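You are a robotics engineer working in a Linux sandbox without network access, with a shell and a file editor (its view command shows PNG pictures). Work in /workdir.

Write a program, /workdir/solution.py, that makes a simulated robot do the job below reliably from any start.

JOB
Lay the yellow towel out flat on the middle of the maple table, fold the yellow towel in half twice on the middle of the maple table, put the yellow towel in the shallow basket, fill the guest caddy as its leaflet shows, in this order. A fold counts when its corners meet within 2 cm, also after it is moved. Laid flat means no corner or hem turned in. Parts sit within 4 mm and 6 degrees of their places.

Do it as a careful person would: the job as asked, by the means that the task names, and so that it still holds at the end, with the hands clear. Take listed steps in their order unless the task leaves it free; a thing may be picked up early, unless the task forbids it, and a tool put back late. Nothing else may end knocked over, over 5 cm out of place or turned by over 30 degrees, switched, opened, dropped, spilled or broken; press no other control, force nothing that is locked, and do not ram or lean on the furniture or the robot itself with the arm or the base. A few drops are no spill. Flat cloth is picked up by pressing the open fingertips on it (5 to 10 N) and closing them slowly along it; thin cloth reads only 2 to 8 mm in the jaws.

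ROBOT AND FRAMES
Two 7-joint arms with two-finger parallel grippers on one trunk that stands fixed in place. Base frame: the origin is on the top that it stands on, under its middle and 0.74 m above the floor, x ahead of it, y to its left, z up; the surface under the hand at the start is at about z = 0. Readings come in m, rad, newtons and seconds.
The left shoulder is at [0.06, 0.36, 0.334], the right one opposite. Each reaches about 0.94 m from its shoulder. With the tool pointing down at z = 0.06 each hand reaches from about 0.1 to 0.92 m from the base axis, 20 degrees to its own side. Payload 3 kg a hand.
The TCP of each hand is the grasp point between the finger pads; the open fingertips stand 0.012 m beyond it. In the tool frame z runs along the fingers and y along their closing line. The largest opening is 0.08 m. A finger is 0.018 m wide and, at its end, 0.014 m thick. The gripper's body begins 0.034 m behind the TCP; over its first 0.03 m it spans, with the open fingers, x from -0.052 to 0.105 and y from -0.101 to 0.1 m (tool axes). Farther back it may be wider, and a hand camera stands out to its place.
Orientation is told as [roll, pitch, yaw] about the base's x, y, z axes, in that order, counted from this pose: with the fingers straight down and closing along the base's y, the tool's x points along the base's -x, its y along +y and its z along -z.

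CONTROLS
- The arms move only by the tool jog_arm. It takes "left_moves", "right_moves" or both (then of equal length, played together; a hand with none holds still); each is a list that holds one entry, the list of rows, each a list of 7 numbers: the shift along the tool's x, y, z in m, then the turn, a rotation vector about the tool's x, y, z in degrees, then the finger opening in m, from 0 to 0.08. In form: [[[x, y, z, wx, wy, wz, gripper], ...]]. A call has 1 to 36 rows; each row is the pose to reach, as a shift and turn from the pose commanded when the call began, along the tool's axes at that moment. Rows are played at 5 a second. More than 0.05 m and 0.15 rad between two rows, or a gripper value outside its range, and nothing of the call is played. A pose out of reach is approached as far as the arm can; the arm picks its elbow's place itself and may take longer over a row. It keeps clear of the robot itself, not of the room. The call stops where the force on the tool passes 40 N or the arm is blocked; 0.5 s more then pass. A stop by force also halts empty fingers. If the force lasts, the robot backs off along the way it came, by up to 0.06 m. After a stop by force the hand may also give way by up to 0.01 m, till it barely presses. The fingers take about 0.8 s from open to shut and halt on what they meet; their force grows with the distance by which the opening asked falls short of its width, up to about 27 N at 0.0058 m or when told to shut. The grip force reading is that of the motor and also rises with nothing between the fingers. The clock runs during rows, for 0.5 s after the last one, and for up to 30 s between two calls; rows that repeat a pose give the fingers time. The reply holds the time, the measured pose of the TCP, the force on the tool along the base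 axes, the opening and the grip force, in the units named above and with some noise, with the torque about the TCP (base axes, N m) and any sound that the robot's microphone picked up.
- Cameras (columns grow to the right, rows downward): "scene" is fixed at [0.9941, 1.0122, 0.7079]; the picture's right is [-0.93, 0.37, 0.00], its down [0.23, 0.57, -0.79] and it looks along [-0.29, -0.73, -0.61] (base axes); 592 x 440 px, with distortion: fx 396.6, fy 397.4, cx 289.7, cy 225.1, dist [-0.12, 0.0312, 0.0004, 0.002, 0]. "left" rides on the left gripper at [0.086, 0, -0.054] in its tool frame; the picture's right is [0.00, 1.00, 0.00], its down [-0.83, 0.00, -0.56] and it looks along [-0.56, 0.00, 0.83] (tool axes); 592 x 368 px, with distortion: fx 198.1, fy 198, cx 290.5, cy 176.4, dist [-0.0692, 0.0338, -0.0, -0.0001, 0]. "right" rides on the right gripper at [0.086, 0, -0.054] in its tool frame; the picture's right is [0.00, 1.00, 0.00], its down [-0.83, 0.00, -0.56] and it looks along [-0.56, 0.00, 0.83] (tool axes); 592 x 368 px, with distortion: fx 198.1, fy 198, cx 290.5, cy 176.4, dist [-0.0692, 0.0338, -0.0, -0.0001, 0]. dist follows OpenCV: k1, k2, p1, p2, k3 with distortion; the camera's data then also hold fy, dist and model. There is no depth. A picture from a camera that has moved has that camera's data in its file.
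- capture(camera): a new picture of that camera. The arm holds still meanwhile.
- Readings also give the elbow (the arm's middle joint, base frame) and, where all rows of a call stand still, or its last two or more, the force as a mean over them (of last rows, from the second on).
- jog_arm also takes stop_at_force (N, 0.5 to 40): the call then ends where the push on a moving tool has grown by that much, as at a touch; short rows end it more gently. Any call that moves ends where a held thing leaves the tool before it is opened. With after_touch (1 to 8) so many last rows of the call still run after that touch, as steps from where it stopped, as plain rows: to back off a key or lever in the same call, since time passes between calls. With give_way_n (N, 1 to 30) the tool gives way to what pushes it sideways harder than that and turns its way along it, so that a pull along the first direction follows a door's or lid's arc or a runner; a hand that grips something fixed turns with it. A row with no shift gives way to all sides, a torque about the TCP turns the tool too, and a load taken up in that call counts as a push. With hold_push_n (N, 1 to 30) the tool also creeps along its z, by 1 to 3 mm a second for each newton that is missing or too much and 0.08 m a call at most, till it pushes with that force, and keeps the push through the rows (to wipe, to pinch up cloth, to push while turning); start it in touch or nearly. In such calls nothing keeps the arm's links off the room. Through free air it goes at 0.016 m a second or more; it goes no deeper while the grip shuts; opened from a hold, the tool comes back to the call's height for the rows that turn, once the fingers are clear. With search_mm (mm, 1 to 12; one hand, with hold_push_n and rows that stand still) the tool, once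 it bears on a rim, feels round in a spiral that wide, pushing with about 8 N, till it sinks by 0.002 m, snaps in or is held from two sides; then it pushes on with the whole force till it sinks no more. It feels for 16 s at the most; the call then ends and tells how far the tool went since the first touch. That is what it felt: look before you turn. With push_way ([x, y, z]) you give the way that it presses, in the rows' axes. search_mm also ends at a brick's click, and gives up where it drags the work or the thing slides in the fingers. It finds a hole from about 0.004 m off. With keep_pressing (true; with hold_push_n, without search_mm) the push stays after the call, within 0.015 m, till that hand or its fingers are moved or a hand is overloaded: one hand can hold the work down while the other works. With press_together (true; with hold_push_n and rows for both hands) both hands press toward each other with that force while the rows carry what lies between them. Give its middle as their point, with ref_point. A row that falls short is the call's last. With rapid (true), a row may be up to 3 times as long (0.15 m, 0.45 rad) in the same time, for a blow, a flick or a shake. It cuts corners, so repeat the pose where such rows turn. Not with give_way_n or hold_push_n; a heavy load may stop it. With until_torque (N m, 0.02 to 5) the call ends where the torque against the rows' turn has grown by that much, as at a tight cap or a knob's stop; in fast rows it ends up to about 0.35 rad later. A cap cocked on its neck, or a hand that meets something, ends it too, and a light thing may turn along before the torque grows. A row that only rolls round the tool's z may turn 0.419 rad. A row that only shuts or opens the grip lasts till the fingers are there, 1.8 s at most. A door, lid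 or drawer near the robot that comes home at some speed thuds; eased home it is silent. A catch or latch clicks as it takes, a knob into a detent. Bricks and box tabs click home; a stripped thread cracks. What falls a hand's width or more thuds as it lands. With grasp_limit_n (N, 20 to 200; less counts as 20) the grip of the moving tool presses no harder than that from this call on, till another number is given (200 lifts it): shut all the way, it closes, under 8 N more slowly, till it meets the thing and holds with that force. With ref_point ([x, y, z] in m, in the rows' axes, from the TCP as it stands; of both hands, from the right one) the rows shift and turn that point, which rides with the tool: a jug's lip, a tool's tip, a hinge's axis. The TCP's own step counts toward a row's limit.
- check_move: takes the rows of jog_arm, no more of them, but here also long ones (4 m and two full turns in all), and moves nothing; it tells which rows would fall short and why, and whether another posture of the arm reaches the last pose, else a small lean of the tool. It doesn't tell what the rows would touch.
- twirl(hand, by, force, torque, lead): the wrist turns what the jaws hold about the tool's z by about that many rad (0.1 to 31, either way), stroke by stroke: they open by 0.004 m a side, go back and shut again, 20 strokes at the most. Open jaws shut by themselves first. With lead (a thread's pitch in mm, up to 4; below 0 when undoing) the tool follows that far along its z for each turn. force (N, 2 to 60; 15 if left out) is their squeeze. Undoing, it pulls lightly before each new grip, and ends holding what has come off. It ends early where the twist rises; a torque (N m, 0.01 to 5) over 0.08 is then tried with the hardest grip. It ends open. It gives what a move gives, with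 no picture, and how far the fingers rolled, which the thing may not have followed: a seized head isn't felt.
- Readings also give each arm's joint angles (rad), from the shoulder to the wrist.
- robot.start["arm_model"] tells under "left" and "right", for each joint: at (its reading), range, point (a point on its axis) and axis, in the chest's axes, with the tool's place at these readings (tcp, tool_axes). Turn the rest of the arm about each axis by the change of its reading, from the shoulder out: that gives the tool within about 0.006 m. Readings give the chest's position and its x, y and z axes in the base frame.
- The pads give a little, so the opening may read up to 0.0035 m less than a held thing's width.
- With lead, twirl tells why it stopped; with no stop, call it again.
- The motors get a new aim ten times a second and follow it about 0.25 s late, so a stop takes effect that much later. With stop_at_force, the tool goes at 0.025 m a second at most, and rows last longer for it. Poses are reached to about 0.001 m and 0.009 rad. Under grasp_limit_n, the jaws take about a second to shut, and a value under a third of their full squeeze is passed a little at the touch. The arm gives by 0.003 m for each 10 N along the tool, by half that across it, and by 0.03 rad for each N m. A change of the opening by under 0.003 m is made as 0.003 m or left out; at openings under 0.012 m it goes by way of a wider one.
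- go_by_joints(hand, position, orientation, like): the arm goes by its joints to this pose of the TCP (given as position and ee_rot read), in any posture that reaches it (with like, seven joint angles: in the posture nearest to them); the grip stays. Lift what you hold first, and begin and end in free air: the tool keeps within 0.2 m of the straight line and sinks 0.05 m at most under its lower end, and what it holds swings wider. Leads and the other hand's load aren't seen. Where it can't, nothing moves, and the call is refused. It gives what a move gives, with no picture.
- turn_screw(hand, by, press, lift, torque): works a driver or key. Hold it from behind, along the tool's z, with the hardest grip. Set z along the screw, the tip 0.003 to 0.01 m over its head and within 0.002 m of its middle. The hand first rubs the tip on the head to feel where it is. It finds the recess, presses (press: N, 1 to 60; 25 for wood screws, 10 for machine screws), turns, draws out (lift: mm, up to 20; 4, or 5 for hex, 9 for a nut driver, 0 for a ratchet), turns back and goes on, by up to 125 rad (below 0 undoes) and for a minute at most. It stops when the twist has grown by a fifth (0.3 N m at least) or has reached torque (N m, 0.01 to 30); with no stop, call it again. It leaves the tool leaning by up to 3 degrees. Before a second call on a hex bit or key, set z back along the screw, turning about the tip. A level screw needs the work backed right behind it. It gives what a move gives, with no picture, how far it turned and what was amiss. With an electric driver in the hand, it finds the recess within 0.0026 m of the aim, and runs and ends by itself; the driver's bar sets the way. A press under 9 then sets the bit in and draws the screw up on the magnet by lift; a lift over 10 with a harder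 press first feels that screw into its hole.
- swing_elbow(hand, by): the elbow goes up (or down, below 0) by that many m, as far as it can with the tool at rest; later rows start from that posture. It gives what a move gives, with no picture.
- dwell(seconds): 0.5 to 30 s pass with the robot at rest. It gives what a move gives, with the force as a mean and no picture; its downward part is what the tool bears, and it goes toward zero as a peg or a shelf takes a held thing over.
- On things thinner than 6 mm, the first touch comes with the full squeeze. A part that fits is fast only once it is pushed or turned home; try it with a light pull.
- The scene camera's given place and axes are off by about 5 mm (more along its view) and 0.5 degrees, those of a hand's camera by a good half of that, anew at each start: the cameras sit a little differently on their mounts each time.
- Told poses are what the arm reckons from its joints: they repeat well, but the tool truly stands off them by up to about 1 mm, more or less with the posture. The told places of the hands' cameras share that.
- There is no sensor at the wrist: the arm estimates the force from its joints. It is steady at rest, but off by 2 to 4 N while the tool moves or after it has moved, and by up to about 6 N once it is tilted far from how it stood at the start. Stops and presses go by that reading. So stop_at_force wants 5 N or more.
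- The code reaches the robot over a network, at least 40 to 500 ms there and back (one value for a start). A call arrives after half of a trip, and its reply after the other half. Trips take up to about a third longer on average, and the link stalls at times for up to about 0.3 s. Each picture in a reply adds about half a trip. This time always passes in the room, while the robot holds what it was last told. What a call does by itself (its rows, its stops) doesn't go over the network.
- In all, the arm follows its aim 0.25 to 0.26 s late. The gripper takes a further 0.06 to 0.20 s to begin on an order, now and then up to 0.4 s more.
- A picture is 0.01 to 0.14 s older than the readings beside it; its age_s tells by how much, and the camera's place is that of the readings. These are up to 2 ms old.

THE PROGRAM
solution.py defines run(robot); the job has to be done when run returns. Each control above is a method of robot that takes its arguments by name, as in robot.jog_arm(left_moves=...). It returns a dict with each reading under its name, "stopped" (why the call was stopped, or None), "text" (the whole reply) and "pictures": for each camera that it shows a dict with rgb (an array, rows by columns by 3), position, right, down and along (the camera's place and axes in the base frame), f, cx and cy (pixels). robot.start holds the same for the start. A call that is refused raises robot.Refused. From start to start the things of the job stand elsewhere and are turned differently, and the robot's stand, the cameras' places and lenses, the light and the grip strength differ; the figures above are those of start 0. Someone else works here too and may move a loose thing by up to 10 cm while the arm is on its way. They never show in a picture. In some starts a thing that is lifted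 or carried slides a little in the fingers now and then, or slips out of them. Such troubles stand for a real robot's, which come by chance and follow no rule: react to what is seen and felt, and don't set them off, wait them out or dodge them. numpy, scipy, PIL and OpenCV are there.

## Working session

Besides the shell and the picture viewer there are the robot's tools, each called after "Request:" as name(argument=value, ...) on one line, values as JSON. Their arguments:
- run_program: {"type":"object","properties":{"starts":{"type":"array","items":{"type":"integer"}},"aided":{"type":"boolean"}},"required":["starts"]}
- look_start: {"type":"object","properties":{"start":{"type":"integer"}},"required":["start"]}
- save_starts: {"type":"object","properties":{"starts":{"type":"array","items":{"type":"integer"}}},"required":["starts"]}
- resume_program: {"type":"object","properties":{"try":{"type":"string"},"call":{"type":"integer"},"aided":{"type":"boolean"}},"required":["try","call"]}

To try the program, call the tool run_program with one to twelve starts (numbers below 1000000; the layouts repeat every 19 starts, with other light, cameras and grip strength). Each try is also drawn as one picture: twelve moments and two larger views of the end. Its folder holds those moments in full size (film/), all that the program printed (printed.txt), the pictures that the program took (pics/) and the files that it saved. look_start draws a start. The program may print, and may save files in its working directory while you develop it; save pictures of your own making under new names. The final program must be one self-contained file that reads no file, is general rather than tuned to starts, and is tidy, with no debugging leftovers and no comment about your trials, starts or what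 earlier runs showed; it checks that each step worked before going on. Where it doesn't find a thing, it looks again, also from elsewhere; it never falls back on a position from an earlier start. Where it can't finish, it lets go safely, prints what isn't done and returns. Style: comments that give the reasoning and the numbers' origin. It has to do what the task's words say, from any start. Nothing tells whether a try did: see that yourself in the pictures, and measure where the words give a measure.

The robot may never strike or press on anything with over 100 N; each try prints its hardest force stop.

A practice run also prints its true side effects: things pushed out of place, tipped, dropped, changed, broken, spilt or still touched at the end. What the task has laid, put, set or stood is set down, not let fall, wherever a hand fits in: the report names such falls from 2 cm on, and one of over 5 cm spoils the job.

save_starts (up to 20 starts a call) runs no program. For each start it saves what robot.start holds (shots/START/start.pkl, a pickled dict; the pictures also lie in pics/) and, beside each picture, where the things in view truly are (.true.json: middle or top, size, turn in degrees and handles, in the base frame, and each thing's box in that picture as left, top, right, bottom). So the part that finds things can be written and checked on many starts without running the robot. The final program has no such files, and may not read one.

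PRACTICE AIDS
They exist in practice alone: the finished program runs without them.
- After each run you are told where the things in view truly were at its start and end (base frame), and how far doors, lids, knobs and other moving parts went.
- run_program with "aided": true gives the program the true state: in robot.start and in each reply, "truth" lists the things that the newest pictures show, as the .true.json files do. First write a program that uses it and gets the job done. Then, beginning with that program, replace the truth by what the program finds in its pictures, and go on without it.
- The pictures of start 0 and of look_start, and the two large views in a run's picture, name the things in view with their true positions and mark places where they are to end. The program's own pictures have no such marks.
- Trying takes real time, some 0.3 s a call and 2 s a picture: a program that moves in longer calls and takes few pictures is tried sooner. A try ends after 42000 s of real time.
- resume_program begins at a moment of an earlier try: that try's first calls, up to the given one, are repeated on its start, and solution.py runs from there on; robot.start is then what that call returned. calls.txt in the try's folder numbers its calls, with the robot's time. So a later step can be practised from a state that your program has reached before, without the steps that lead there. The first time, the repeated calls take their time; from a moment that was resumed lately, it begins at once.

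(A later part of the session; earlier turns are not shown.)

Request:
run_program(starts=[2000,2001,2002,2003,2004,2005,2006,2007,2008,2009,2010,2011])

```text
start 2000: the program ran to its end; ended at 779 s after 360 calls; force stops 0; side effects: none; picture: runs/078_start2000/film.png
truly, at the start (base frame, m): yellow towel middle [0.537, 0.329, 0.022], its own corners [[0.521, 0.268, 0.003], [0.447, 0.387, 0.004], [0.51, 0.392, 0.041], [0.593, 0.235, 0.003]], 29% lying open; middle of the maple table top [0.46, 0.33, 0.0], turned 90.0 degrees; towel basket top [0.484, 0.58, 0.008], turned 95.0 degrees; bamboo guest caddy middle [0.635, 0.047, 0.008], turned -103.0 degrees; mini shampoo middle [0.402, 0.048, 0.043], turned 95.0 degrees; mini lotion middle [0.414, -0.107, 0.043], turned 95.0 degrees; mini body wash middle [0.406, -0.002, 0.043], turned 95.0 degrees; votive candle middle [0.41, -0.055, 0.025], turned 95.0 degrees; round guest dish middle [0.473, 0.04, 0.015], turned 95.0 degrees; guest cup middle [0.483, -0.09, 0.039], turned 95.0 degrees; round guest soap middle [0.48, -0.027, 0.015], turned 95.0 degrees; gray toiletry tray middle [0.445, -0.027, 0.007], turned 95.0 degrees; shallow basket middle [0.484, 0.58, 0.023], turned 95.0 degrees; red t-shirt middle [0.347, -0.311, 0.036], its own corners (two of the hem, then the upper outer ends) [[0.426, -0.307, 0.005], [0.354, -0.315, 0.005], [0.298, -0.213, 0.005], [0.402, -0.388, 0.005]], the middle of its top edge [0.263, -0.288, 0.009], 20% lying open; small wash tub middle [0.35, -0.302, 0.023], turned 90.0 degrees; guest caddy leaflet middle [0.198, 0.057, 0.133], turned 85.0 degrees
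truly, at the end (base frame, m): yellow towel middle [0.477, 0.56, 0.02], its own corners [[0.375, 0.603, 0.011], [0.377, 0.624, 0.013], [0.376, 0.625, 0.019], [0.368, 0.608, 0.032]], 27% lying open; middle of the maple table top [0.46, 0.33, 0.0], turned 90.0 degrees; towel basket top [0.476, 0.577, 0.008], turned 93.0 degrees; bamboo guest caddy middle [0.629, 0.037, 0.008], turned -103.0 degrees; mini shampoo middle [0.679, 0.104, 0.044], turned 94.0 degrees; mini lotion middle [0.658, 0.014, 0.044], turned 94.0 degrees; mini body wash middle [0.669, 0.059, 0.044], turned 95.0 degrees; votive candle middle [0.645, -0.038, 0.026], turned 95.0 degrees; round guest dish middle [0.616, 0.089, 0.016], turned -9.0 degrees; guest cup middle [0.594, 0.009, 0.04], turned 95.0 degrees; round guest soap middle [0.616, 0.088, 0.03], turned 114.0 degrees; shallow basket middle [0.476, 0.577, 0.023], turned 93.0 degrees; red t-shirt middle [0.347, -0.311, 0.036], its own corners (two of the hem, then the upper outer ends) [[0.426, -0.307, 0.005], [0.354, -0.315, 0.005], [0.298, -0.213, 0.005], [0.402, -0.388, 0.005]], the middle of its top edge [0.263, -0.288, 0.009], 20% lying open; small wash tub middle [0.35, -0.302, 0.023], turned 90.0 degrees
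Done: the towel lies folded in the basket and the caddy is filled.

start 2001: the program ran to its end; ended at 620 s after 326 calls; force stops 0; side effects: none; picture: runs/078_start2001/film.png
truly, at the start (base frame, m): yellow towel middle [0.537, 0.079, 0.022], its own corners [[0.521, 0.018, 0.003], [0.447, 0.137, 0.004], [0.51, 0.142, 0.041], [0.593, -0.015, 0.003]], 29% lying open; middle of the maple table top [0.46, 0.08, 0.0], turned 90.0 degrees; towel basket top [0.529, 0.389, 0.008], turned 107.0 degrees; bamboo guest caddy middle [0.64, -0.317, 0.008], turned -95.0 degrees; mini shampoo middle [0.408, -0.192, 0.043], turned 90.0 degrees; mini lotion middle [0.408, -0.348, 0.043], turned 90.0 degrees; mini body wash middle [0.408, -0.242, 0.043], turned 90.0 degrees; votive candle middle [0.408, -0.295, 0.025], turned 90.0 degrees; round guest dish middle [0.478, -0.206, 0.015], turned 90.0 degrees; guest cup middle [0.478, -0.336, 0.039], turned 90.0 degrees; round guest soap middle [0.48, -0.273, 0.015], turned 90.0 degrees; gray toiletry tray middle [0.445, -0.27, 0.007], turned 90.0 degrees; guest caddy leaflet middle [0.247, -0.148, 0.133], turned 87.0 degrees; shallow basket middle [0.529, 0.389, 0.023], turned 107.0 degrees; red t-shirt middle [0.347, -0.561, 0.036], its own corners (two of the hem, then the upper outer ends) [[0.426, -0.557, 0.005], [0.354, -0.565, 0.005], [0.298, -0.463, 0.005], [0.402, -0.638, 0.005]], the middle of its top edge [0.263, -0.538, 0.009], 20% lying open; small wash tub middle [0.35, -0.552, 0.023], turned 90.0 degrees
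truly, at the end (base frame, m): yellow towel middle [0.527, 0.384, 0.02], its own corners [[0.641, 0.368, 0.011], [0.64, 0.346, 0.011], [0.642, 0.346, 0.017], [0.642, 0.362, 0.033]], 27% lying open; middle of the maple table top [0.46, 0.08, 0.0], turned 90.0 degrees; towel basket top [0.522, 0.387, 0.008], turned 110.0 degrees; bamboo guest caddy middle [0.639, -0.32, 0.008], turned -95.0 degrees; mini shampoo middle [0.679, -0.247, 0.044], turned 90.0 degrees; mini lotion middle [0.671, -0.339, 0.044], turned 89.0 degrees; mini body wash middle [0.675, -0.293, 0.044], turned 80.0 degrees; votive candle middle [0.666, -0.391, 0.026], turned 30.0 degrees; round guest dish middle [0.618, -0.27, 0.016], turned 101.0 degrees; guest cup middle [0.608, -0.354, 0.04], turned 90.0 degrees; round guest soap middle [0.618, -0.27, 0.03], turned 110.0 degrees; red t-shirt middle [0.347, -0.561, 0.036], its own corners (two of the hem, then the upper outer ends) [[0.426, -0.557, 0.005], [0.354, -0.565, 0.005], [0.298, -0.463, 0.005], [0.402, -0.638, 0.005]], the middle of its top edge [0.263, -0.538, 0.009], 20% lying open; small wash tub middle [0.35, -0.552, 0.023], turned 90.0 degrees; shallow basket middle [0.522, 0.387, 0.023], turned 110.0 degrees; small towel tub middle [0.281, 0.68, 0.023], turned 91.0 degrees; gray toiletry tray middle [0.445, -0.27, 0.007], turned 90.0 degrees
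Done: the towel lies folded in the basket and the caddy is filled.

start 2002: the program ran to its end; ended at 719 s after 427 calls; force stops 0; side effects: none; picture: runs/078_start2002/film.png
truly, at the start (base frame, m): yellow towel middle [0.537, 0.179, 0.022], its own corners [[0.521, 0.118, 0.003], [0.447, 0.237, 0.004], [0.51, 0.242, 0.041], [0.593, 0.085, 0.003]], 29% lying open; middle of the maple table top [0.46, 0.18, 0.0], turned 90.0 degrees; towel basket top [0.478, 0.44, 0.008], turned 95.0 degrees; bamboo guest caddy middle [0.606, -0.073, 0.008], turned 88.0 degrees; mini shampoo middle [0.408, -0.092, 0.043], turned 90.0 degrees; mini lotion middle [0.408, -0.248, 0.043], turned 90.0 degrees; mini body wash middle [0.408, -0.142, 0.043], turned 90.0 degrees; votive candle middle [0.408, -0.195, 0.025], turned 90.0 degrees; round guest dish middle [0.478, -0.106, 0.015], turned 90.0 degrees; guest cup middle [0.478, -0.236, 0.039], turned 90.0 degrees; round guest soap middle [0.48, -0.173, 0.015], turned 90.0 degrees; gray toiletry tray middle [0.445, -0.17, 0.007], turned 90.0 degrees; shallow basket middle [0.478, 0.44, 0.023], turned 95.0 degrees
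truly, at the end (base frame, m): yellow towel middle [0.475, 0.449, 0.02], its own corners [[0.375, 0.517, 0.017], [0.366, 0.502, 0.029], [0.37, 0.496, 0.011], [0.377, 0.517, 0.011]], 27% lying open; middle of the maple table top [0.46, 0.18, 0.0], turned 90.0 degrees; towel basket top [0.473, 0.441, 0.008], turned 93.0 degrees; bamboo guest caddy middle [0.602, -0.07, 0.008], turned 89.0 degrees; mini shampoo middle [0.568, -0.145, 0.044], turned 91.0 degrees; mini lotion middle [0.629, -0.033, 0.028], turned 98.0 degrees; mini body wash middle [0.569, -0.099, 0.044], turned 91.0 degrees; votive candle middle [0.408, -0.195, 0.025], turned 90.0 degrees; round guest dish middle [0.478, -0.106, 0.015], turned 90.0 degrees; guest cup middle [0.478, -0.236, 0.039], turned 90.0 degrees; round guest soap middle [0.48, -0.173, 0.015], turned 90.0 degrees; red t-shirt middle [0.347, -0.461, 0.036], its own corners (two of the hem, then the upper outer ends) [[0.426, -0.457, 0.005], [0.354, -0.465, 0.005], [0.298, -0.363, 0.005], [0.402, -0.538, 0.005]], the middle of its top edge [0.263, -0.438, 0.009], 20% lying open; shallow basket middle [0.473, 0.441, 0.023], turned 93.0 degrees; small wash tub middle [0.35, -0.452, 0.023], turned 90.0 degrees; small towel tub middle [0.377, 0.74, 0.023], turned 80.0 degrees
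Trouble: the lotion does not sit in its place.
Trouble: the lotion did not go down into its seat.
Trouble: the lotion did not go down into its seat.
Trouble: the lotion did not go down into its seat.
Trouble: the lotion did not go down into its seat.
Trouble: the lotion did not go down into its seat.
Giving up, as the lotion did not go down into its seat.  Not done: fill the guest caddy.

start 2003: the program ran to its end; ended at 1150 s after 536 calls; force stops 0; side effects: towel basket was pushed out of place; towel tub was pushed out of place; fingertip towel is still touched; picture: runs/078_start2003/film.png
truly, at the start (base frame, m): yellow towel middle [0.537, 0.179, 0.022], its own corners [[0.521, 0.118, 0.003], [0.447, 0.237, 0.004], [0.508, 0.241, 0.041], [0.594, 0.086, 0.003]], 29% lying open; middle of the maple table top [0.46, 0.18, 0.0], turned 90.0 degrees; towel basket top [0.499, 0.412, 0.008], turned 100.0 degrees; bamboo guest caddy middle [0.655, -0.199, 0.008], turned -104.0 degrees; mini shampoo middle [0.421, -0.107, 0.043], turned 82.0 degrees; mini lotion middle [0.4, -0.261, 0.043], turned 82.0 degrees; mini body wash middle [0.414, -0.156, 0.043], turned 82.0 degrees; votive candle middle [0.407, -0.209, 0.025], turned 82.0 degrees; round guest dish middle [0.488, -0.13, 0.015], turned 82.0 degrees; guest cup middle [0.471, -0.259, 0.039], turned 82.0 degrees; round guest soap middle [0.481, -0.196, 0.015], turned 82.0 degrees; gray toiletry tray middle [0.447, -0.189, 0.007], turned 82.0 degrees; guest caddy leaflet middle [0.211, -0.046, 0.133], turned 97.0 degrees; shallow basket middle [0.499, 0.412, 0.023], turned 100.0 degrees; red t-shirt middle [0.347, -0.461, 0.036], its own corners (two of the hem, then the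 upper outer ends) [[0.426, -0.457, 0.005], [0.354, -0.465, 0.005], [0.298, -0.363, 0.005], [0.402, -0.538, 0.005]], the middle of its top edge [0.263, -0.438, 0.009], 20% lying open
truly, at the end (base frame, m): yellow towel middle [0.641, 0.175, 0.012], its own corners [[0.669, 0.012, 0.008], [0.684, 0.264, 0.005], [0.654, 0.401, 0.004], [0.559, 0.043, 0.005]], 33% lying open; middle of the maple table top [0.46, 0.18, 0.0], turned 90.0 degrees; towel basket top [0.282, 0.465, 0.008], turned 179.0 degrees; bamboo guest caddy middle [0.655, -0.199, 0.008], turned -104.0 degrees; mini shampoo middle [0.421, -0.107, 0.043], turned 82.0 degrees; mini lotion middle [0.4, -0.261, 0.043], turned 82.0 degrees; mini body wash middle [0.414, -0.156, 0.043], turned 82.0 degrees; votive candle middle [0.407, -0.209, 0.025], turned 82.0 degrees; round guest dish middle [0.488, -0.13, 0.015], turned 82.0 degrees; guest cup middle [0.471, -0.259, 0.039], turned 82.0 degrees; round guest soap middle [0.481, -0.196, 0.015], turned 82.0 degrees; gray toiletry tray middle [0.447, -0.189, 0.007], turned 82.0 degrees; shallow basket middle [0.282, 0.465, 0.023], turned 179.0 degrees; guest caddy leaflet middle [0.211, -0.046, 0.133], turned 97.0 degrees
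Trouble: the towel's corners no longer meet.
Trouble: the towel's corners no longer meet.
Trouble: the towel's corners no longer meet.
Trouble: stopped in row 6 (right hand): the held thing left the tool; the commanded pose is now the measured one.
Trouble: the towel's corners do not meet.
Trouble: the towel's corners do not meet.
Trouble: the towel's corners do not meet.
Trouble: stopped in row 3 (right hand): the held thing left the tool; the commanded pose is now the measured one.
Trouble: a pinch came up empty.
TIME UP

start 2004: the program ran to its end; ended at 1152 s after 506 calls; force stops 0; side effects: towel basket was pushed out of place; fingertip towel is still touched; picture: runs/078_start2004/film.png
truly, at the start (base frame, m): yellow towel middle [0.537, 0.329, 0.022], its own corners [[0.521, 0.268, 0.003], [0.447, 0.387, 0.004], [0.51, 0.392, 0.041], [0.593, 0.235, 0.003]], 29% lying open; middle of the maple table top [0.46, 0.33, 0.0], turned 90.0 degrees; towel basket top [0.531, 0.569, 0.008], turned 88.0 degrees; bamboo guest caddy middle [0.631, -0.008, 0.008], turned 100.0 degrees; mini shampoo middle [0.405, 0.054, 0.043], turned 95.0 degrees; mini lotion middle [0.418, -0.101, 0.043], turned 95.0 degrees; mini body wash middle [0.409, 0.005, 0.043], turned 95.0 degrees; votive candle middle [0.414, -0.048, 0.025], turned 95.0 degrees; round guest dish middle [0.476, 0.047, 0.015], turned 95.0 degrees; guest cup middle [0.487, -0.083, 0.039], turned 95.0 degrees; round guest soap middle [0.484, -0.02, 0.015], turned 95.0 degrees; gray toiletry tray middle [0.448, -0.02, 0.007], turned 95.0 degrees; shallow basket middle [0.531, 0.569, 0.023], turned 88.0 degrees; guest caddy leaflet middle [0.21, 0.07, 0.133], turned 98.0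 degrees; red t-shirt middle [0.347, -0.311, 0.036], its own corners (two of the hem, then the upper outer ends) [[0.426, -0.307, 0.005], [0.354, -0.315, 0.005], [0.298, -0.213, 0.005], [0.402, -0.388, 0.005]], the middle of its top edge [0.263, -0.288, 0.009], 20% lying open; small wash tub middle [0.35, -0.302, 0.023], turned 90.0 degrees
truly, at the end (base frame, m): yellow towel middle [0.573, 0.314, 0.007], its own corners [[0.494, 0.526, 0.018], [0.477, 0.13, 0.003], [0.617, 0.121, 0.01], [0.616, 0.498, 0.013]], 65% lying open; middle of the maple table top [0.46, 0.33, 0.0], turned 90.0 degrees; towel basket top [0.221, 0.608, 0.008], turned -1.0 degrees; bamboo guest caddy middle [0.633, -0.06, 0.008], turned 100.0 degrees; mini shampoo middle [0.405, 0.054, 0.043], turned 95.0 degrees; mini lotion middle [0.418, -0.101, 0.043], turned 95.0 degrees; mini body wash middle [0.409, 0.005, 0.043], turned 95.0 degrees; votive candle middle [0.414, -0.048, 0.025], turned 95.0 degrees; round guest dish middle [0.476, 0.047, 0.015], turned 95.0 degrees; guest cup middle [0.487, -0.083, 0.039], turned 95.0 degrees; round guest soap middle [0.484, -0.02, 0.015], turned 95.0 degrees; shallow basket middle [0.221, 0.608, 0.023], turned -1.0 degrees; gray toiletry tray middle [0.448, -0.02, 0.007], turned 95.0 degrees; red t-shirt middle [0.347, -0.311, 0.036], its own corners (two of the hem, then the upper outer ends) [[0.426, -0.307, 0.005], [0.354, -0.315, 0.005], [0.298, -0.213, 0.005], [0.402, -0.388, 0.005]], the middle of its top edge [0.263, -0.288, 0.009], 20% lying open; small wash tub middle [0.35, -0.302, 0.023], turned 90.0 degrees; guest caddy leaflet middle [0.21, 0.07, 0.133], turned 98.0 degrees
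Trouble: stopped in row 6 (left hand): the held thing left the tool; the commanded pose is now the measured one.
Trouble: a pinch came up empty.
Trouble: a pinch came up empty.
Trouble: a pinch came up empty.
Trouble: a pinch came up empty.
Trouble: a layer of the towel was left behind.
Trouble: a layer of the towel was left behind.
Trouble: the towel's corners do not meet.
Trouble: the towel's corners do not meet.
Trouble: the towel's corners do not meet.
Trouble: stopped in row 3 (right hand): the held thing left the tool; the commanded pose is now the measured one.
Trouble: a pinch came up empty.
TIME UP

start 2005: the program ran to its end; ended at 121 s after 91 calls; force stops 0; side effects: towel basket was pushed out of place; picture: runs/078_start2005/film.png
truly, at the start (base frame, m): yellow towel middle [0.537, 0.279, 0.022], its own corners [[0.521, 0.218, 0.003], [0.447, 0.337, 0.004], [0.51, 0.342, 0.041], [0.593, 0.185, 0.003]], 29% lying open; middle of the maple table top [0.46, 0.28, 0.0], turned 90.0 degrees; towel basket top [0.548, 0.574, 0.008], turned 87.0 degrees; bamboo guest caddy middle [0.648, -0.005, 0.008], turned -79.0 degrees; mini shampoo middle [0.437, -0.004, 0.043], turned 78.0 degrees; mini lotion middle [0.406, -0.156, 0.043], turned 78.0 degrees; mini body wash middle [0.427, -0.053, 0.043], turned 78.0 degrees; votive candle middle [0.417, -0.105, 0.025], turned 78.0 degrees; round guest dish middle [0.503, -0.031, 0.015], turned 78.0 degrees; guest cup middle [0.477, -0.159, 0.039], turned 78.0 degrees; round guest soap middle [0.492, -0.097, 0.015], turned 78.0 degrees; gray toiletry tray middle [0.458, -0.087, 0.007], turned 78.0 degrees; shallow basket middle [0.548, 0.574, 0.023], turned 87.0 degrees; guest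 caddy leaflet middle [0.226, 0.007, 0.133], turned 93.0 degrees
truly, at the end (base frame, m): yellow towel middle [0.537, 0.279, 0.022], its own corners [[0.521, 0.218, 0.003], [0.447, 0.337, 0.004], [0.51, 0.342, 0.041], [0.593, 0.185, 0.003]], 29% lying open; middle of the maple table top [0.46, 0.28, 0.0], turned 90.0 degrees; towel basket top [0.22, 0.607, 0.008], turned 179.0 degrees; bamboo guest caddy middle [0.648, -0.005, 0.008], turned -79.0 degrees; mini shampoo middle [0.437, -0.004, 0.043], turned 78.0 degrees; mini lotion middle [0.406, -0.156, 0.043], turned 78.0 degrees; mini body wash middle [0.427, -0.053, 0.043], turned 78.0 degrees; votive candle middle [0.417, -0.105, 0.025], turned 78.0 degrees; round guest dish middle [0.503, -0.031, 0.015], turned 78.0 degrees; guest cup middle [0.477, -0.159, 0.039], turned 78.0 degrees; round guest soap middle [0.492, -0.097, 0.015], turned 78.0 degrees; red t-shirt middle [0.347, -0.361, 0.036], its own corners (two of the hem, then the upper outer ends) [[0.426, -0.357, 0.005], [0.354, -0.365, 0.005], [0.298, -0.263, 0.005], [0.402, -0.438, 0.005]], the middle of its top edge [0.263, -0.338, 0.009], 20% lying open; small wash tub middle [0.35, -0.352, 0.023], turned 90.0 degrees; shallow basket middle [0.22, 0.607, 0.023], turned 179.0 degrees
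Trouble: the basket is not to be seen.
Trouble: the basket is not to be seen.
Trouble: the basket is not to be seen.
Giving up, as the basket is not to be seen.  Not done: lay the towel out flat; fold it twice; put it in the basket; fill the guest caddy.
Trouble: the basket is not to be seen.

start 2006: the program ran to its end; ended at 784 s after 369 calls; force stops 0; side effects: none; picture: runs/078_start2006/film.png
truly, at the start (base frame, m): yellow towel middle [0.537, 0.279, 0.022], its own corners [[0.521, 0.218, 0.003], [0.447, 0.337, 0.004], [0.51, 0.342, 0.041], [0.593, 0.185, 0.003]], 29% lying open; middle of the maple table top [0.46, 0.28, 0.0], turned 90.0 degrees; towel basket top [0.489, 0.637, 0.008], turned 93.0 degrees; bamboo guest caddy middle [0.644, -0.125, 0.008], turned 87.0 degrees; mini shampoo middle [0.403, -0.013, 0.043], turned 95.0 degrees; mini lotion middle [0.418, -0.168, 0.043], turned 95.0 degrees; mini body wash middle [0.408, -0.062, 0.043], turned 95.0 degrees; votive candle middle [0.413, -0.115, 0.025], turned 95.0 degrees; round guest dish middle [0.474, -0.02, 0.015], turned 95.0 degrees; guest cup middle [0.486, -0.149, 0.039], turned 95.0 degrees; round guest soap middle [0.482, -0.086, 0.015], turned 95.0 degrees; gray toiletry tray middle [0.447, -0.087, 0.007], turned 95.0 degrees; guest caddy leaflet middle [0.215, 0.01, 0.133], turned 98.0 degrees; red t-shirt middle [0.347, -0.361, 0.036], its own corners (two of the hem, then the upper outer ends) [[0.426, -0.357, 0.005], [0.354, -0.365, 0.005], [0.298, -0.263, 0.005], [0.402, -0.438, 0.005]], the middle of its top edge [0.263, -0.338, 0.009], 20% lying open; shallow basket middle [0.489, 0.637, 0.023], turned 93.0 degrees; small wash tub middle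 [0.35, -0.352, 0.023], turned 90.0 degrees
truly, at the end (base frame, m): yellow towel middle [0.487, 0.65, 0.024], its own corners [[0.417, 0.732, 0.011], [0.389, 0.702, 0.013], [0.387, 0.706, 0.019], [0.378, 0.691, 0.031]], 25% lying open; middle of the maple table top [0.46, 0.28, 0.0], turned 90.0 degrees; towel basket top [0.482, 0.633, 0.008], turned 91.0 degrees; bamboo guest caddy middle [0.643, -0.129, 0.008], turned 87.0 degrees; mini shampoo middle [0.606, -0.202, 0.044], turned 96.0 degrees; mini lotion middle [0.612, -0.11, 0.044], turned 94.0 degrees; mini body wash middle [0.608, -0.156, 0.044], turned 96.0 degrees; votive candle middle [0.616, -0.057, 0.026], turned 95.0 degrees; round guest dish middle [0.667, -0.177, 0.016], turned -15.0 degrees; guest cup middle [0.673, -0.094, 0.04], turned 95.0 degrees; round guest soap middle [0.668, -0.177, 0.03], turned -25.0 degrees; red t-shirt middle [0.347, -0.361, 0.036], its own corners (two of the hem, then the upper outer ends) [[0.426, -0.357, 0.005], [0.354, -0.365, 0.005], [0.298, -0.263, 0.005], [0.402, -0.438, 0.005]], the middle of its top edge [0.263, -0.338, 0.009], 20% lying open; shallow basket middle [0.482, 0.633, 0.023], turned 91.0 degrees; small wash tub middle [0.35, -0.352, 0.023], turned 90.0 degrees
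Trouble: stopped in row 4 (right hand): the held thing left the tool; the commanded pose is now the measured one.
Trouble: the soap did not go down into its seat.
Done: the towel lies folded in the basket and the caddy is filled.

start 2007: the program ran to its end; ended at 632 s after 339 calls; force stops 0; side effects: none; picture: runs/078_start2007/film.png
truly, at the start (base frame, m): yellow towel middle [0.537, 0.179, 0.022], its own corners [[0.521, 0.118, 0.003], [0.447, 0.237, 0.004], [0.51, 0.242, 0.041], [0.593, 0.085, 0.003]], 29% lying open; towel basket top [0.524, 0.508, 0.008], turned 95.0 degrees; bamboo guest caddy middle [0.611, -0.205, 0.008], turned -86.0 degrees; mini lotion middle [0.4, -0.254, 0.043], turned 90.0 degrees; mini body wash middle [0.401, -0.148, 0.043], turned 90.0 degrees; votive candle middle [0.401, -0.201, 0.025], turned 90.0 degrees; round guest dish middle [0.471, -0.113, 0.015], turned 90.0 degrees; guest cup middle [0.47, -0.243, 0.039], turned 90.0 degrees; round guest soap middle [0.473, -0.18, 0.015], turned 90.0 degrees; gray toiletry tray middle [0.438, -0.176, 0.007], turned 90.0 degrees; shallow basket middle [0.524, 0.508, 0.023], turned 95.0 degrees; red t-shirt middle [0.347, -0.461, 0.036], its own corners (two of the hem, then the upper outer ends) [[0.426, -0.457, 0.005], [0.354, -0.465, 0.005], [0.298, -0.363, 0.005], [0.402, -0.538, 0.005]], the middle of its top edge [0.263, -0.438, 0.009], 20% lying open; small wash tub middle [0.35, -0.452, 0.023], turned 90.0 degrees
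truly, at the end (base frame, m): yellow towel middle [0.523, 0.497, 0.021], its own corners [[0.627, 0.453, 0.029], [0.626, 0.437, 0.023], [0.629, 0.44, 0.018], [0.633, 0.445, 0.014]], 27% lying open; middle of the maple table top [0.46, 0.18, 0.0], turned 90.0 degrees; towel basket top [0.521, 0.51, 0.008], turned 96.0 degrees; bamboo guest caddy middle [0.609, -0.211, 0.008], turned -85.0 degrees; mini shampoo middle [0.637, -0.131, 0.044], turned 89.0 degrees; mini lotion middle [0.644, -0.223, 0.044], turned 89.0 degrees; mini body wash middle [0.64, -0.177, 0.044], turned 90.0 degrees; votive candle middle [0.647, -0.276, 0.026], turned 30.0 degrees; round guest dish middle [0.58, -0.164, 0.016], turned 69.0 degrees; guest cup middle [0.584, -0.248, 0.04], turned 89.0 degrees; round guest soap middle [0.58, -0.164, 0.03], turned 120.0 degrees; red t-shirt middle [0.347, -0.461, 0.036], its own corners (two of the hem, then the upper outer ends) [[0.426, -0.457, 0.005], [0.354, -0.465, 0.005], [0.298, -0.363, 0.005], [0.402, -0.538, 0.005]], the middle of its top edge [0.263, -0.438, 0.009], 20% lying open; shallow basket middle [0.521, 0.51, 0.023], turned 96.0 degrees; small wash tub middle [0.35, -0.452, 0.023], turned 90.0 degrees; small towel tub middle [0.416, 0.805, 0.023], turned 91.0 degrees
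Done: the towel lies folded in the basket and the caddy is filled.

start 2008: the program ran to its end; ended at 430 s after 218 calls; force stops 0; side effects: towel basket was pushed out of place; picture: runs/078_start2008/film.png
truly, at the start (base frame, m): yellow towel middle [0.537, 0.179, 0.022], its own corners [[0.521, 0.118, 0.003], [0.447, 0.237, 0.004], [0.51, 0.242, 0.041], [0.593, 0.085, 0.003]], 29% lying open; middle of the maple table top [0.46, 0.18, 0.0], turned 90.0 degrees; towel basket top [0.546, 0.413, 0.008], turned 87.0 degrees; bamboo guest caddy middle [0.634, -0.148, 0.008], turned 111.0 degrees; mini shampoo middle [0.408, -0.092, 0.043], turned 90.0 degrees; mini lotion middle [0.408, -0.248, 0.043], turned 90.0 degrees; mini body wash middle [0.408, -0.142, 0.043], turned 90.0 degrees; votive candle middle [0.408, -0.195, 0.025], turned 90.0 degrees; round guest dish middle [0.478, -0.106, 0.015], turned 90.0 degrees; guest cup middle [0.478, -0.236, 0.039], turned 90.0 degrees; round guest soap middle [0.48, -0.173, 0.015], turned 90.0 degrees; gray toiletry tray middle [0.445, -0.17, 0.007], turned 90.0 degrees; shallow basket middle [0.546, 0.413, 0.023], turned 87.0 degrees; red t-shirt middle [0.347, -0.461, 0.036], its own corners (two of the hem, then the upper outer ends) [[0.426, -0.457, 0.005], [0.354, -0.465, 0.005], [0.298, -0.363, 0.005], [0.402, -0.538, 0.005]], the middle of its top edge [0.263, -0.438, 0.009], 20% lying open; small wash tub middle [0.35, -0.452, 0.023], turned 90.0 degrees; guest caddy leaflet middle [0.202, -0.05, 0.133], turned 89.0 degrees
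truly, at the end (base frame, m): yellow towel middle [0.483, 0.354, 0.021], its own corners [[0.574, 0.423, 0.011], [0.589, 0.404, 0.011], [0.59, 0.406, 0.017], [0.581, 0.421, 0.027]], 27% lying open; middle of the maple table top [0.46, 0.18, 0.0], turned 90.0 degrees; towel basket top [0.477, 0.357, 0.008], turned -25.0 degrees; bamboo guest caddy middle [0.634, -0.148, 0.008], turned 111.0 degrees; mini shampoo middle [0.408, -0.092, 0.043], turned 90.0 degrees; mini lotion middle [0.408, -0.248, 0.043], turned 90.0 degrees; mini body wash middle [0.408, -0.142, 0.043], turned 90.0 degrees; votive candle middle [0.408, -0.195, 0.025], turned 90.0 degrees; round guest dish middle [0.478, -0.106, 0.015], turned 90.0 degrees; guest cup middle [0.478, -0.236, 0.039], turned 90.0 degrees; round guest soap middle [0.48, -0.173, 0.015], turned 90.0 degrees; shallow basket middle [0.477, 0.357, 0.023], turned -25.0 degrees; guest caddy leaflet middle [0.202, -0.05, 0.133], turned 89.0 degrees
Trouble: the basket is not to be seen.
Trouble: the basket is not to be seen.
Trouble: the basket is not to be seen.
Trouble: the basket is not to be seen.
Trouble: the basket is not to be seen.
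Trouble: the basket is not to be seen.
Giving up, as the basket is not to be seen.  Not done: put it in the basket; fill the guest caddy.
Trouble: a hand fell 94 mm short.
Trouble: the basket is not to be seen.
Trouble: a hand fell 90 mm short.

start 2009: the program ran to its end; ended at 551 s after 321 calls; force stops 0; side effects: none; picture: runs/078_start2009/film.png
truly, at the start (base frame, m): yellow towel middle [0.537, 0.279, 0.022], its own corners [[0.521, 0.218, 0.003], [0.447, 0.337, 0.004], [0.51, 0.342, 0.041], [0.593, 0.185, 0.003]], 29% lying open; middle of the maple table top [0.46, 0.28, 0.0], turned 90.0 degrees; towel basket top [0.479, 0.561, 0.008], turned 94.0 degrees; bamboo guest caddy middle [0.636, -0.047, 0.008], turned 105.0 degrees; mini shampoo middle [0.41, -0.015, 0.043], turned 93.0 degrees; mini lotion middle [0.419, -0.171, 0.043], turned 93.0 degrees; mini body wash middle [0.413, -0.065, 0.043], turned 93.0 degrees; votive candle middle [0.416, -0.118, 0.025], turned 93.0 degrees; round guest dish middle [0.481, -0.025, 0.015], turned 93.0 degrees; guest cup middle [0.488, -0.155, 0.039], turned 93.0 degrees; round guest soap middle [0.486, -0.092, 0.015], turned 93.0 degrees; shallow basket middle [0.479, 0.561, 0.023], turned 94.0 degrees; gray toiletry tray middle [0.451, -0.091, 0.007], turned 93.0 degrees
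truly, at the end (base frame, m): yellow towel middle [0.47, 0.575, 0.022], its own corners [[0.371, 0.637, 0.011], [0.375, 0.641, 0.015], [0.373, 0.641, 0.021], [0.365, 0.626, 0.029]], 26% lying open; middle of the maple table top [0.46, 0.28, 0.0], turned 90.0 degrees; towel basket top [0.47, 0.561, 0.008], turned 90.0 degrees; bamboo guest caddy middle [0.635, -0.051, 0.008], turned 105.0 degrees; mini shampoo middle [0.623, -0.132, 0.044], turned 94.0 degrees; mini lotion middle [0.599, -0.043, 0.044], turned 103.0 degrees; mini body wash middle [0.611, -0.087, 0.044], turned 93.0 degrees; votive candle middle [0.587, 0.008, 0.026], turned 92.0 degrees; round guest dish middle [0.673, -0.09, 0.016], turned -57.0 degrees; guest cup middle [0.653, -0.009, 0.04], turned 93.0 degrees; round guest soap middle [0.675, -0.091, 0.03], turned 152.0 degrees; shallow basket middle [0.47, 0.561, 0.023], turned 90.0 degrees; red t-shirt middle [0.347, -0.361, 0.036], its own corners (two of the hem, then the upper outer ends) [[0.426, -0.357, 0.005], [0.354, -0.365, 0.005], [0.298, -0.263, 0.005], [0.402, -0.438, 0.005]], the middle of its top edge [0.263, -0.338, 0.009], 20% lying open; small wash tub middle [0.35, -0.352, 0.023], turned 90.0 degrees
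Done: the towel lies folded in the basket and the caddy is filled.

start 2010: the program ran to its end; ended at 554 s after 322 calls; force stops 0; side effects: none; picture: runs/078_start2010/film.png
truly, at the start (base frame, m): yellow towel middle [0.537, -0.121, 0.022], its own corners [[0.521, -0.182, 0.003], [0.447, -0.063, 0.004], [0.51, -0.058, 0.041], [0.593, -0.215, 0.003]], 29% lying open; middle of the maple table top [0.46, -0.12, 0.0], turned 90.0 degrees; towel basket top [0.512, 0.164, 0.008], turned 80.0 degrees; bamboo guest caddy middle [0.65, -0.441, 0.008], turned 85.0 degrees; mini shampoo middle [0.408, -0.402, 0.043], turned 99.0 degrees; mini lotion middle [0.431, -0.556, 0.043], turned 99.0 degrees; mini body wash middle [0.415, -0.451, 0.043], turned 99.0 degrees; votive candle middle [0.423, -0.504, 0.025], turned 99.0 degrees; round guest dish middle [0.479, -0.405, 0.015], turned 99.0 degrees; guest cup middle [0.499, -0.534, 0.039], turned 99.0 degrees; round guest soap middle [0.491, -0.471, 0.015], turned 99.0 degrees; gray toiletry tray middle [0.456, -0.473, 0.007], turned 99.0 degrees; guest caddy leaflet middle [0.235, -0.405, 0.133], turned 89.0 degrees; shallow basket middle [0.512, 0.164, 0.023], turned 80.0 degrees; red t-shirt middle [0.347, -0.761, 0.036], its own corners (two of the hem, then the upper outer ends) [[0.426, -0.757, 0.005], [0.354, -0.765, 0.005], [0.298, -0.663, 0.005], [0.402, -0.838, 0.005]], the middle of its top edge [0.263, -0.738, 0.009], 20% lying open; small wash tub middle [0.35, -0.752, 0.023], turned 90.0 degrees
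truly, at the end (base frame, m): yellow towel middle [0.511, 0.153, 0.022], its own corners [[0.409, 0.099, 0.016], [0.406, 0.104, 0.011], [0.402, 0.114, 0.03], [0.408, 0.096, 0.022]], 26% lying open; middle of the maple table top [0.46, -0.12, 0.0], turned 90.0 degrees; towel basket top [0.507, 0.166, 0.008], turned 83.0 degrees; bamboo guest caddy middle [0.651, -0.446, 0.008], turned 85.0 degrees; mini shampoo middle [0.613, -0.519, 0.044], turned 99.0 degrees; mini lotion middle [0.62, -0.427, 0.044], turned 98.0 degrees; mini body wash middle [0.617, -0.473, 0.044], turned 99.0 degrees; votive candle middle [0.626, -0.375, 0.026], turned 99.0 degrees; round guest dish middle [0.674, -0.497, 0.016], turned 10.0 degrees; guest cup middle [0.683, -0.413, 0.04], turned 99.0 degrees; round guest soap middle [0.675, -0.498, 0.03], turned 49.0 degrees; guest caddy leaflet middle [0.235, -0.405, 0.133], turned 89.0 degrees; gray toiletry tray middle [0.456, -0.473, 0.007], turned 99.0 degrees; small towel tub middle [0.327, 0.529, 0.023], turned 91.0 degrees; red t-shirt middle [0.347, -0.761, 0.036], its own corners (two of the hem, then the upper outer ends) [[0.426, -0.757, 0.005], [0.354, -0.765, 0.005], [0.298, -0.663, 0.005], [0.402, -0.838, 0.005]], the middle of its top edge [0.263, -0.738, 0.009], 20% lying open; small wash tub middle [0.35, -0.752, 0.023], turned 90.0 degrees
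Done: the towel lies folded in the basket and the caddy is filled.

start 2011: the program ran to its end; ended at 582 s after 340 calls; force stops 0; side effects: none; picture: runs/078_start2011/film.png
truly, at the start (base frame, m): yellow towel middle [0.537, 0.279, 0.022], its own corners [[0.521, 0.218, 0.003], [0.447, 0.337, 0.004], [0.51, 0.342, 0.041], [0.593, 0.185, 0.003]], 29% lying open; middle of the maple table top [0.46, 0.28, 0.0], turned 90.0 degrees; towel basket top [0.525, 0.553, 0.008], turned 65.0 degrees; bamboo guest caddy middle [0.637, -0.123, 0.008], turned -179.0 degrees; mini shampoo middle [0.408, 0.008, 0.043], turned 90.0 degrees; mini lotion middle [0.408, -0.148, 0.043], turned 90.0 degrees; mini body wash middle [0.408, -0.042, 0.043], turned 90.0 degrees; votive candle middle [0.408, -0.095, 0.025], turned 90.0 degrees; round guest dish middle [0.478, -0.006, 0.015], turned 90.0 degrees; guest cup middle [0.478, -0.136, 0.039], turned 90.0 degrees; round guest soap middle [0.48, -0.073, 0.015], turned 90.0 degrees; shallow basket middle [0.525, 0.553, 0.023], turned 65.0 degrees; gray toiletry tray middle [0.445, -0.07, 0.007], turned 90.0 degrees
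truly, at the end (base frame, m): yellow towel middle [0.515, 0.554, 0.019], its own corners [[0.592, 0.471, 0.011], [0.579, 0.454, 0.011], [0.58, 0.452, 0.016], [0.595, 0.463, 0.03]], 28% lying open; middle of the maple table top [0.46, 0.28, 0.0], turned 90.0 degrees; towel basket top [0.519, 0.557, 0.008], turned 67.0 degrees; bamboo guest caddy middle [0.634, -0.125, 0.008], turned -179.0 degrees; mini shampoo middle [0.711, -0.156, 0.044], turned 90.0 degrees; mini lotion middle [0.618, -0.158, 0.044], turned 69.0 degrees; mini body wash middle [0.665, -0.157, 0.044], turned 100.0 degrees; votive candle middle [0.566, -0.158, 0.026], turned 90.0 degrees; round guest dish middle [0.682, -0.098, 0.016], turned 51.0 degrees; guest cup middle [0.598, -0.097, 0.04], turned 90.0 degrees; round guest soap middle [0.682, -0.098, 0.03], turned 63.0 degrees; shallow basket middle [0.519, 0.557, 0.023], turned 67.0 degrees; red t-shirt middle [0.347, -0.361, 0.036], its own corners (two of the hem, then the upper outer ends) [[0.426, -0.357, 0.005], [0.354, -0.365, 0.005], [0.298, -0.263, 0.005], [0.402, -0.438, 0.005]], the middle of its top edge [0.263, -0.338, 0.009], 20% lying open; small wash tub middle [0.35, -0.352, 0.023], turned 90.0 degrees
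Trouble: stopped in row 4 (right hand): the held thing left the tool; the commanded pose is now the measured one.
Done: the towel lies folded in the basket and the caddy is filled.
```

```bash
cd /workdir; for s in 2005 2008; do echo == $s; grep -E "basket|Trouble|SHORT" runs/078_start$s/log.txt | cut -c1-200 | head -40; ls runs/078_start$s/pics | tail -30 | tr '\n' ' '; done; for d in runs/078_*; do echo $d $(grep -E "^check 4" $d/log.txt | awk '{print $3,$4,"L",$NF}' | tr '\n' ' '); grep smooth $d/log.txt; done
```

```text
== 2005
basket merit 1.05 [0.527,0.57] -3
basket merit 0.91 [0.549,0.569] -3
basket merit 1.03 [0.531,0.571] -3
basket merit 1.16 [0.524,0.571] -4
basket merit 1.02 [0.549,0.568] -3
basket merit 0.98 [0.549,0.568] -3
basket merit 1.08 [0.55,0.57] -3
basket now (array([0.55, 0.57]), -3.0) (array([0.221, 0.61 ]), -90.0) 37.6
basket merit 0.83 [0.22,0.603] 89
basket merit 0.83 [0.225,0.6] 90
basket merit 0.95 [0.223,0.603] 89
basket merit 0.94 [0.223,0.601] 90
Trouble: the basket is not to be seen. 
basket merit 0.83 [0.222,0.602] 90
basket merit 0.86 [0.224,0.598] 90
basket merit 0.91 [0.223,0.602] 89
basket merit 0.97 [0.223,0.601] 90
Trouble: the basket is not to be seen. 
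basket merit 0.79 [0.221,0.602] 89
basket merit 0.87 [0.225,0.599] 90
basket merit 0.94 [0.223,0.602] 89
basket merit 0.99 [0.223,0.604] 90
Trouble: the basket is not to be seen. 
basket merit 0.84 [0.222,0.604] 90
basket merit 0.89 [0.225,0.6] 90
basket merit 0.99 [0.222,0.603] 89
basket merit 0.97 [0.223,0.603] 89
Trouble: the basket is not to be seen. 
054_left.json 054_left.png 061_left.json 061_left.png 063_left.json 063_left.png 066_left.json 066_left.png 068_left.json 068_left.png 070_left.json 070_left.png 077_left.json 077_left.png 080_left.json 080_left.png 082_left.json 082_left.png 084_left.json 084_left.png 087_left.json 087_left.png 098_left.json 098_left.png 100_left.json 100_left.png 103_left.json 103_left.png 105_left.json 105_left.png == 2008
basket merit 1.42 [0.546,0.413] -3
basket merit 1.34 [0.546,0.412] -3
basket now (array([0.546, 0.412]), -3.0) (array([0.281, 0.454]), -90.0) 21.7
basket merit 1.31 [0.278,0.449] 91
basket now (array([0.278, 0.449]), np.float64(-89.0)) (array([0.281, 0.454]), -90.0) 46.8
basket merit 1.32 [0.282,0.447] 91
basket now (array([0.282, 0.447]), np.float64(-89.0)) (array([0.476, 0.358]), np.float64(-115.0)) 281.8
basket merit 1.38 [0.478,0.356] 65
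basket now (array([0.478, 0.356]), np.float64(-115.0)) (array([0.476, 0.358]), np.float64(-115.0)) 306
basket merit 1.00 [0.476,0.355] 65
basket merit 0.88 [0.477,0.356] 66
basket merit 0.97 [0.478,0.358] 65
basket merit 0.89 [0.477,0.354] 65
Trouble: the basket is not to be seen. 
basket merit 0.98 [0.479,0.356] 65
basket merit 0.88 [0.476,0.355] 65
basket merit 0.85 [0.478,0.355] 65
basket merit 0.87 [0.477,0.354] 65
Trouble: the basket is not to be seen. 
basket merit 0.96 [0.478,0.354] 65
basket merit 0.88 [0.477,0.354] 66
basket merit 0.99 [0.478,0.357] 65
basket merit 0.89 [0.478,0.353] 65
Trouble: the basket is not to be seen. 
basket merit 0.98 [0.478,0.356] 65
basket merit 0.85 [0.476,0.356] 65
basket merit 0.88 [0.477,0.356] 65
basket merit 0.82 [0.477,0.354] 65
Trouble: the basket is not to be seen. 
basket merit 0.99 [0.479,0.356] 66
basket merit 0.88 [0.477,0.354] 66
basket merit 0.96 [0.477,0.356] 65
basket merit 0.87 [0.477,0.354] 64
Trouble: the basket is not to be seen. 
basket merit 0.94 [0.479,0.356] 65
basket merit 0.87 [0.476,0.354] 66
basket merit 0.94 [0.48,0.357] 65
basket merit 0.85 [0.479,0.354] 66
Trouble: the basket is not to be seen. 
SHORT None [0.424,0.294,0.126,0.424,0.294,0.22] [0.757,0.836,0.386,1.457,-0.382,0.777,0.141]
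219_left.json 219_left.png 223_left.json 223_left.png 225_left.json 225_left.png 227_left.json 227_left.png 229_left.json 229_left.png 232_left.json 232_left.png 234_left.json 234_left.png 236_left.json 236_left.png 238_left.json 238_left.png 241_left.json 241_left.png 243_left.json 243_left.png 247_left.json 247_left.png 249_left.json 249_left.png 252_left.json 252_left.png 254_left.json 254_left.png runs/078_start2000 [0.2,5.1] 10.68 L 8 [-0.028,0.413] 10.47 L 8
smooth [4.4,-15.5] 11.95 [3.8,-11.2] ledge 16
smooth [3.4,-1.2] 12.03 [5.1,-16.6] ledge 17
runs/078_start2001 [-2.0,4.6] 9.833 L 7 [0.209,-0.149] 10.21 L 7
smooth [5.7,4.0] 13.38 [4.4,-3.3] ledge 15
runs/078_start2002 [-0.7,5.6] 12.14 L 9 [-0.103,0.185] 11.81 L 10
smooth [3.1,0.8] 13.33 [3.5,7.3] ledge 15
runs/078_start2003 [-1.4,4.0] 8.482 L 5 [-0.354,-0.304] 8.658 L 6 [12.6,46.5] 52.91 L 51 [11.9,46.8] 53.47 L 51
smooth [5.6,-0.8] 12.88 [5.2,-1.4] ledge 20
smooth [5.7,-0.3] 13.92 [4.8,-3.1] ledge 20
runs/078_start2004 [0.1,10.6] 12.98 L 19 [-0.4,10.3] 12.84 L 20
runs/078_start2005
runs/078_start2006 [-0.1,6.8] 9.898 L 15 [0.404,-0.079] 11.38 L 14
smooth [9.6,-12.2] 29.93 [6.7,31.7] ledge 16
runs/078_start2007 [-5.8,4.8] 8.671 L 7 [-0.486,0.285] 8.376 L 7
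smooth [8.2,-3.3] 11.13 [1.3,-12.6] ledge 17
runs/078_start2008 [2.2,6.1] 10.79 L 8 [-0.09,-0.136] 10.36 L 9
runs/078_start2009 [-0.7,5.3] 11.36 L 12 [0.027,0.609] 11.49 L 13
smooth [6.7,-8.4] 10.98 [-0.9,12.5] ledge 16
runs/078_start2010 [-0.1,3.9] 8.601 L 5 [0.164,0.216] 8.299 L 4
smooth [3.4,-7.8] 10.84 [4.1,-13.9] ledge 17
runs/078_start2011 [0.6,6.4] 10.65 L 10 [-0.043,0.624] 10.79 L 9
smooth [3.7,3.0] 12.94 [-0.092,-1.512] ledge 16
```

```bash
cd /workdir; cat runs/078_*/log.txt | grep "basket merit" | awk '{print $3}' | sort -n | tr '\n' ' '; echo; for d in runs/078_*; do echo $d $(grep "basket merit" $d/log.txt | awk '{print $3}' | head -14); done; grep -v merit runs/078_start2002/log.txt | sed -n '/calibrated/,$p' | cut -c1-160
```

```text
0.79 0.82 0.83 0.83 0.83 0.83 0.84 0.85 0.85 0.85 0.86 0.86 0.87 0.87 0.87 0.87 0.88 0.88 0.88 0.88 0.88 0.89 0.89 0.89 0.91 0.91 0.94 0.94 0.94 0.94 0.95 0.95 0.96 0.96 0.97 0.97 0.97 0.97 0.98 0.98 0.98 0.99 0.99 0.99 0.99 1.00 1.02 1.02 1.03 1.04 1.04 1.05 1.05 1.07 1.08 1.09 1.09 1.09 1.10 1.11 1.14 1.15 1.16 1.18 1.19 1.19 1.20 1.22 1.23 1.27 1.27 1.28 1.30 1.31 1.32 1.33 1.34 1.35 1.37 1.37 1.38 1.39 1.39 1.41 1.42 1.42 1.42 1.43 1.43 1.43 1.43 1.44 1.45 1.45 1.45 1.45 1.45 1.46 1.47 1.47 1.47 1.48 1.48 1.48 1.48 1.49 1.49 1.50 1.51 1.51 1.51 1.51 1.51 1.51 1.51 1.52 1.53 1.53 1.55 1.55 1.55 1.55 1.56 1.56 1.56 1.56 1.57 1.58 1.58 1.58 1.58 1.58 1.59 1.60 1.60 1.60 1.62 1.63 1.64 
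runs/078_start2000 1.39 1.44 1.19 1.20 1.47 1.05 1.48 1.45
runs/078_start2001 1.63 1.58 1.46 1.51 1.47 1.04 1.18 1.60 1.58
runs/078_start2002 1.49 1.51 1.43 1.37 1.45 1.09 1.55 1.55 1.55
runs/078_start2003 1.51 1.45 1.58 1.64 1.60 1.09 1.57 1.51 1.51 1.53 1.47 1.62
runs/078_start2004 1.43 1.45 1.22
runs/078_start2005 1.05 0.91 1.03 1.16 1.02 0.98 1.08 0.83 0.83 0.95 0.94 0.83 0.86 0.91
runs/078_start2006 1.39 1.45 1.10 1.09 1.41 1.04 1.02 1.28 1.53 1.59
runs/078_start2007 1.51 1.48 1.48 1.56 1.56 1.11 1.56 1.58
runs/078_start2008 1.42 1.34 1.31 1.32 1.38 1.00 0.88 0.97 0.89 0.98 0.88 0.85 0.87 0.96
runs/078_start2009 1.50 1.49 1.19 1.27 1.55 1.07 1.51 1.60
runs/078_start2010 1.35 1.43 1.27 1.33 1.58 1.15 1.42 1.42
runs/078_start2011 1.37 1.43 1.23 1.30 1.56 1.14 1.48 1.52
calibrated right [0.605,-0.072] 88.21 0.9245 [1.5,-1.7,-1.4,-8.1,-2.2,0.7]
shampoo grip 130 130 0 [8.0,8.0]
  measured 0.9583 [-0.338,-0.008,-0.358]
  seat 0.9653 1 [-0.085,0.199]
  down [-0.535,0.206,0.141] [1.1,0.1,1.3]
  measured 0.8854 [-0.634,0.122,0.28]
body wash grip 130 130 0 [8.0,8.0]
  measured 0.8854 [-0.254,-0.117,-0.387]
  seat 0.9 1 [-0.372,-0.666]
  down [-0.052,0.304,0.072] [1.1,-0.8,4.4]
  measured 0.7188 [-0.075,0.66,-0.322]
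lotion grip 60 60 0 [8.0,8.0]
  measured 0.875 [-0.224,-0.241,-0.532]
  seat 0.8594 1 [-0.059,-0.006]
  down [0.539,0.117,0.722] [-0.2,1.9,0.8]
  measured 0.8021 [-2.9,-2.5,3.2]
Trouble: the lotion does not sit in its place. 
lotion grip 50 50 0 [8.0,8.0]
  measured 0.7083 [-2.4,-2.0,3.0]
  seat 0.9167 1 [-1.271,-0.513]
  down [1.2,0.6,15.8] [0.7,0.7,-1.1]
  down [0.3,0.2,2.5] [1.4,3.4,1.3]
Trouble: the lotion did not go down into its seat. 
lotion grip 50 50 0 [8.0,8.0]
  measured 0.7188 [-1.9,-1.6,2.5]
  seat 0.901 1 [-0.458,-0.03]
  down [0.4,0.0,2.9] [1.9,0.5,1.2]
  down [0.105,-0.192,-0.001] [-0.7,-1.6,6.8]
Trouble: the lotion did not go down into its seat. 
lotion grip 50 50 0 [8.0,8.0]
  measured 0.6979 [-2.6,-1.7,2.7]
  seat 0.8958 1 [-0.509,0.625]
  down [2.5,0.7,16.8] [1.5,1.8,-0.1]
  down [-0.2,-0.5,3.8] [2.3,1.6,0.5]
Trouble: the lotion did not go down into its seat. 
lotion grip 50 50 0 [8.0,8.0]
  measured 0.6667 [-2.2,-1.7,2.8]
  seat 0.9167 1 [-2.4,-0.1]
  down [0.4,0.7,3.3] [-0.2,-1.0,0.4]
  down [0.443,-0.247,-0.199] [0.1,0.1,5.4]
Trouble: the lotion did not go down into its seat. 
lotion grip 50 50 0 [8.0,8.0]
  measured 0.6771 [-2.5,-1.8,3.2]
  seat 0.875 0.9583 [0.288,1.004]
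  down [0.9,0.2,3.9] [2.2,0.4,0.4]
  down [0.1,-0.5,9.5] [-0.4,3.2,0.1]
Trouble: the lotion did not go down into its seat. 
basket now (array([0.472, 0.44 ]), np.float64(2.0)) (array([0.478, 0.441]), np.float64(5.0)) 711.5
END t=712/1068 
```

```bash
cd /workdir; ls runs/078_start2002/pics/*.png | tail -50 | xargs -n1 basename | tr '\n' ' '; tail -130 runs/078_start2002/calls.txt | cut -c1-150 | head -60
```

```text
276_right.png 281_right.png 288_right.png 290_right.png 292_right.png 294_right.png 299_right.png 306_right.png 308_right.png 312_right.png 314_right.png 317_right.png 319_right.png 322_right.png 324_right.png 326_right.png 332_right.png 342_right.png 344_right.png 347_right.png 349_right.png 353_right.png 355_right.png 357_right.png 362_right.png 373_right.png 376_right.png 379_right.png 381_right.png 384_right.png 386_right.png 388_right.png 393_right.png 404_right.png 406_right.png 409_right.png 411_right.png 414_right.png 416_right.png 418_right.png 423_right.png 434_right.png 437_right.png 440_right.png 442_right.png 445_right.png 447_right.png 450_right.png 455_right.png 469_left.png 298 537.6 s jog_arm
299 539.6 s jog_arm
300 539.8 s capture
301 541.6 s jog_arm
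302 541.7 s capture
303 544.1 s jog_arm
304 545.5 s jog_arm
305 545.6 s capture
306 547.5 s jog_arm
307 547.6 s capture
308 550.0 s jog_arm
309 551.3 s jog_arm
310 551.4 s capture
311 553.6 s jog_arm
312 553.7 s capture
313 555.6 s jog_arm
314 555.7 s capture
315 558.4 s jog_arm
316 560.4 s jog_arm
317 561.8 s jog_arm
318 562.8 s jog_arm
319 562.9 s capture
320 565.1 s jog_arm
321 570.5 s jog_arm
322 571.9 s jog_arm
323 572.7 s jog_arm
324 574.5 s jog_arm
325 576.5 s jog_arm
326 578.4 s jog_arm
327 579.6 s jog_arm
328 581.6 s jog_arm
329 581.7 s capture
330 585.3 s go_by_joints
331 586.6 s jog_arm
332 586.7 s capture
333 589.0 s jog_arm
334 590.6 s jog_arm
335 590.7 s capture
336 592.9 s jog_arm
337 593.0 s capture
338 595.4 s jog_arm
339 597.0 s jog_arm
340 597.1 s capture
341 599.2 s jog_arm
342 599.4 s capture
343 600.6 s jog_arm
344 600.7 s capture
345 602.5 s jog_arm
346 604.6 s jog_arm
347 606.1 s jog_arm
348 607.2 s jog_arm
349 607.3 s capture
350 609.5 s jog_arm
351 611.0 s jog_arm
352 612.3 s jog_arm
353 613.0 s jog_arm
354 614.9 s jog_arm
355 617.0 s jog_arm
356 618.4 s jog_arm
357 619.6 s jog_arm
```

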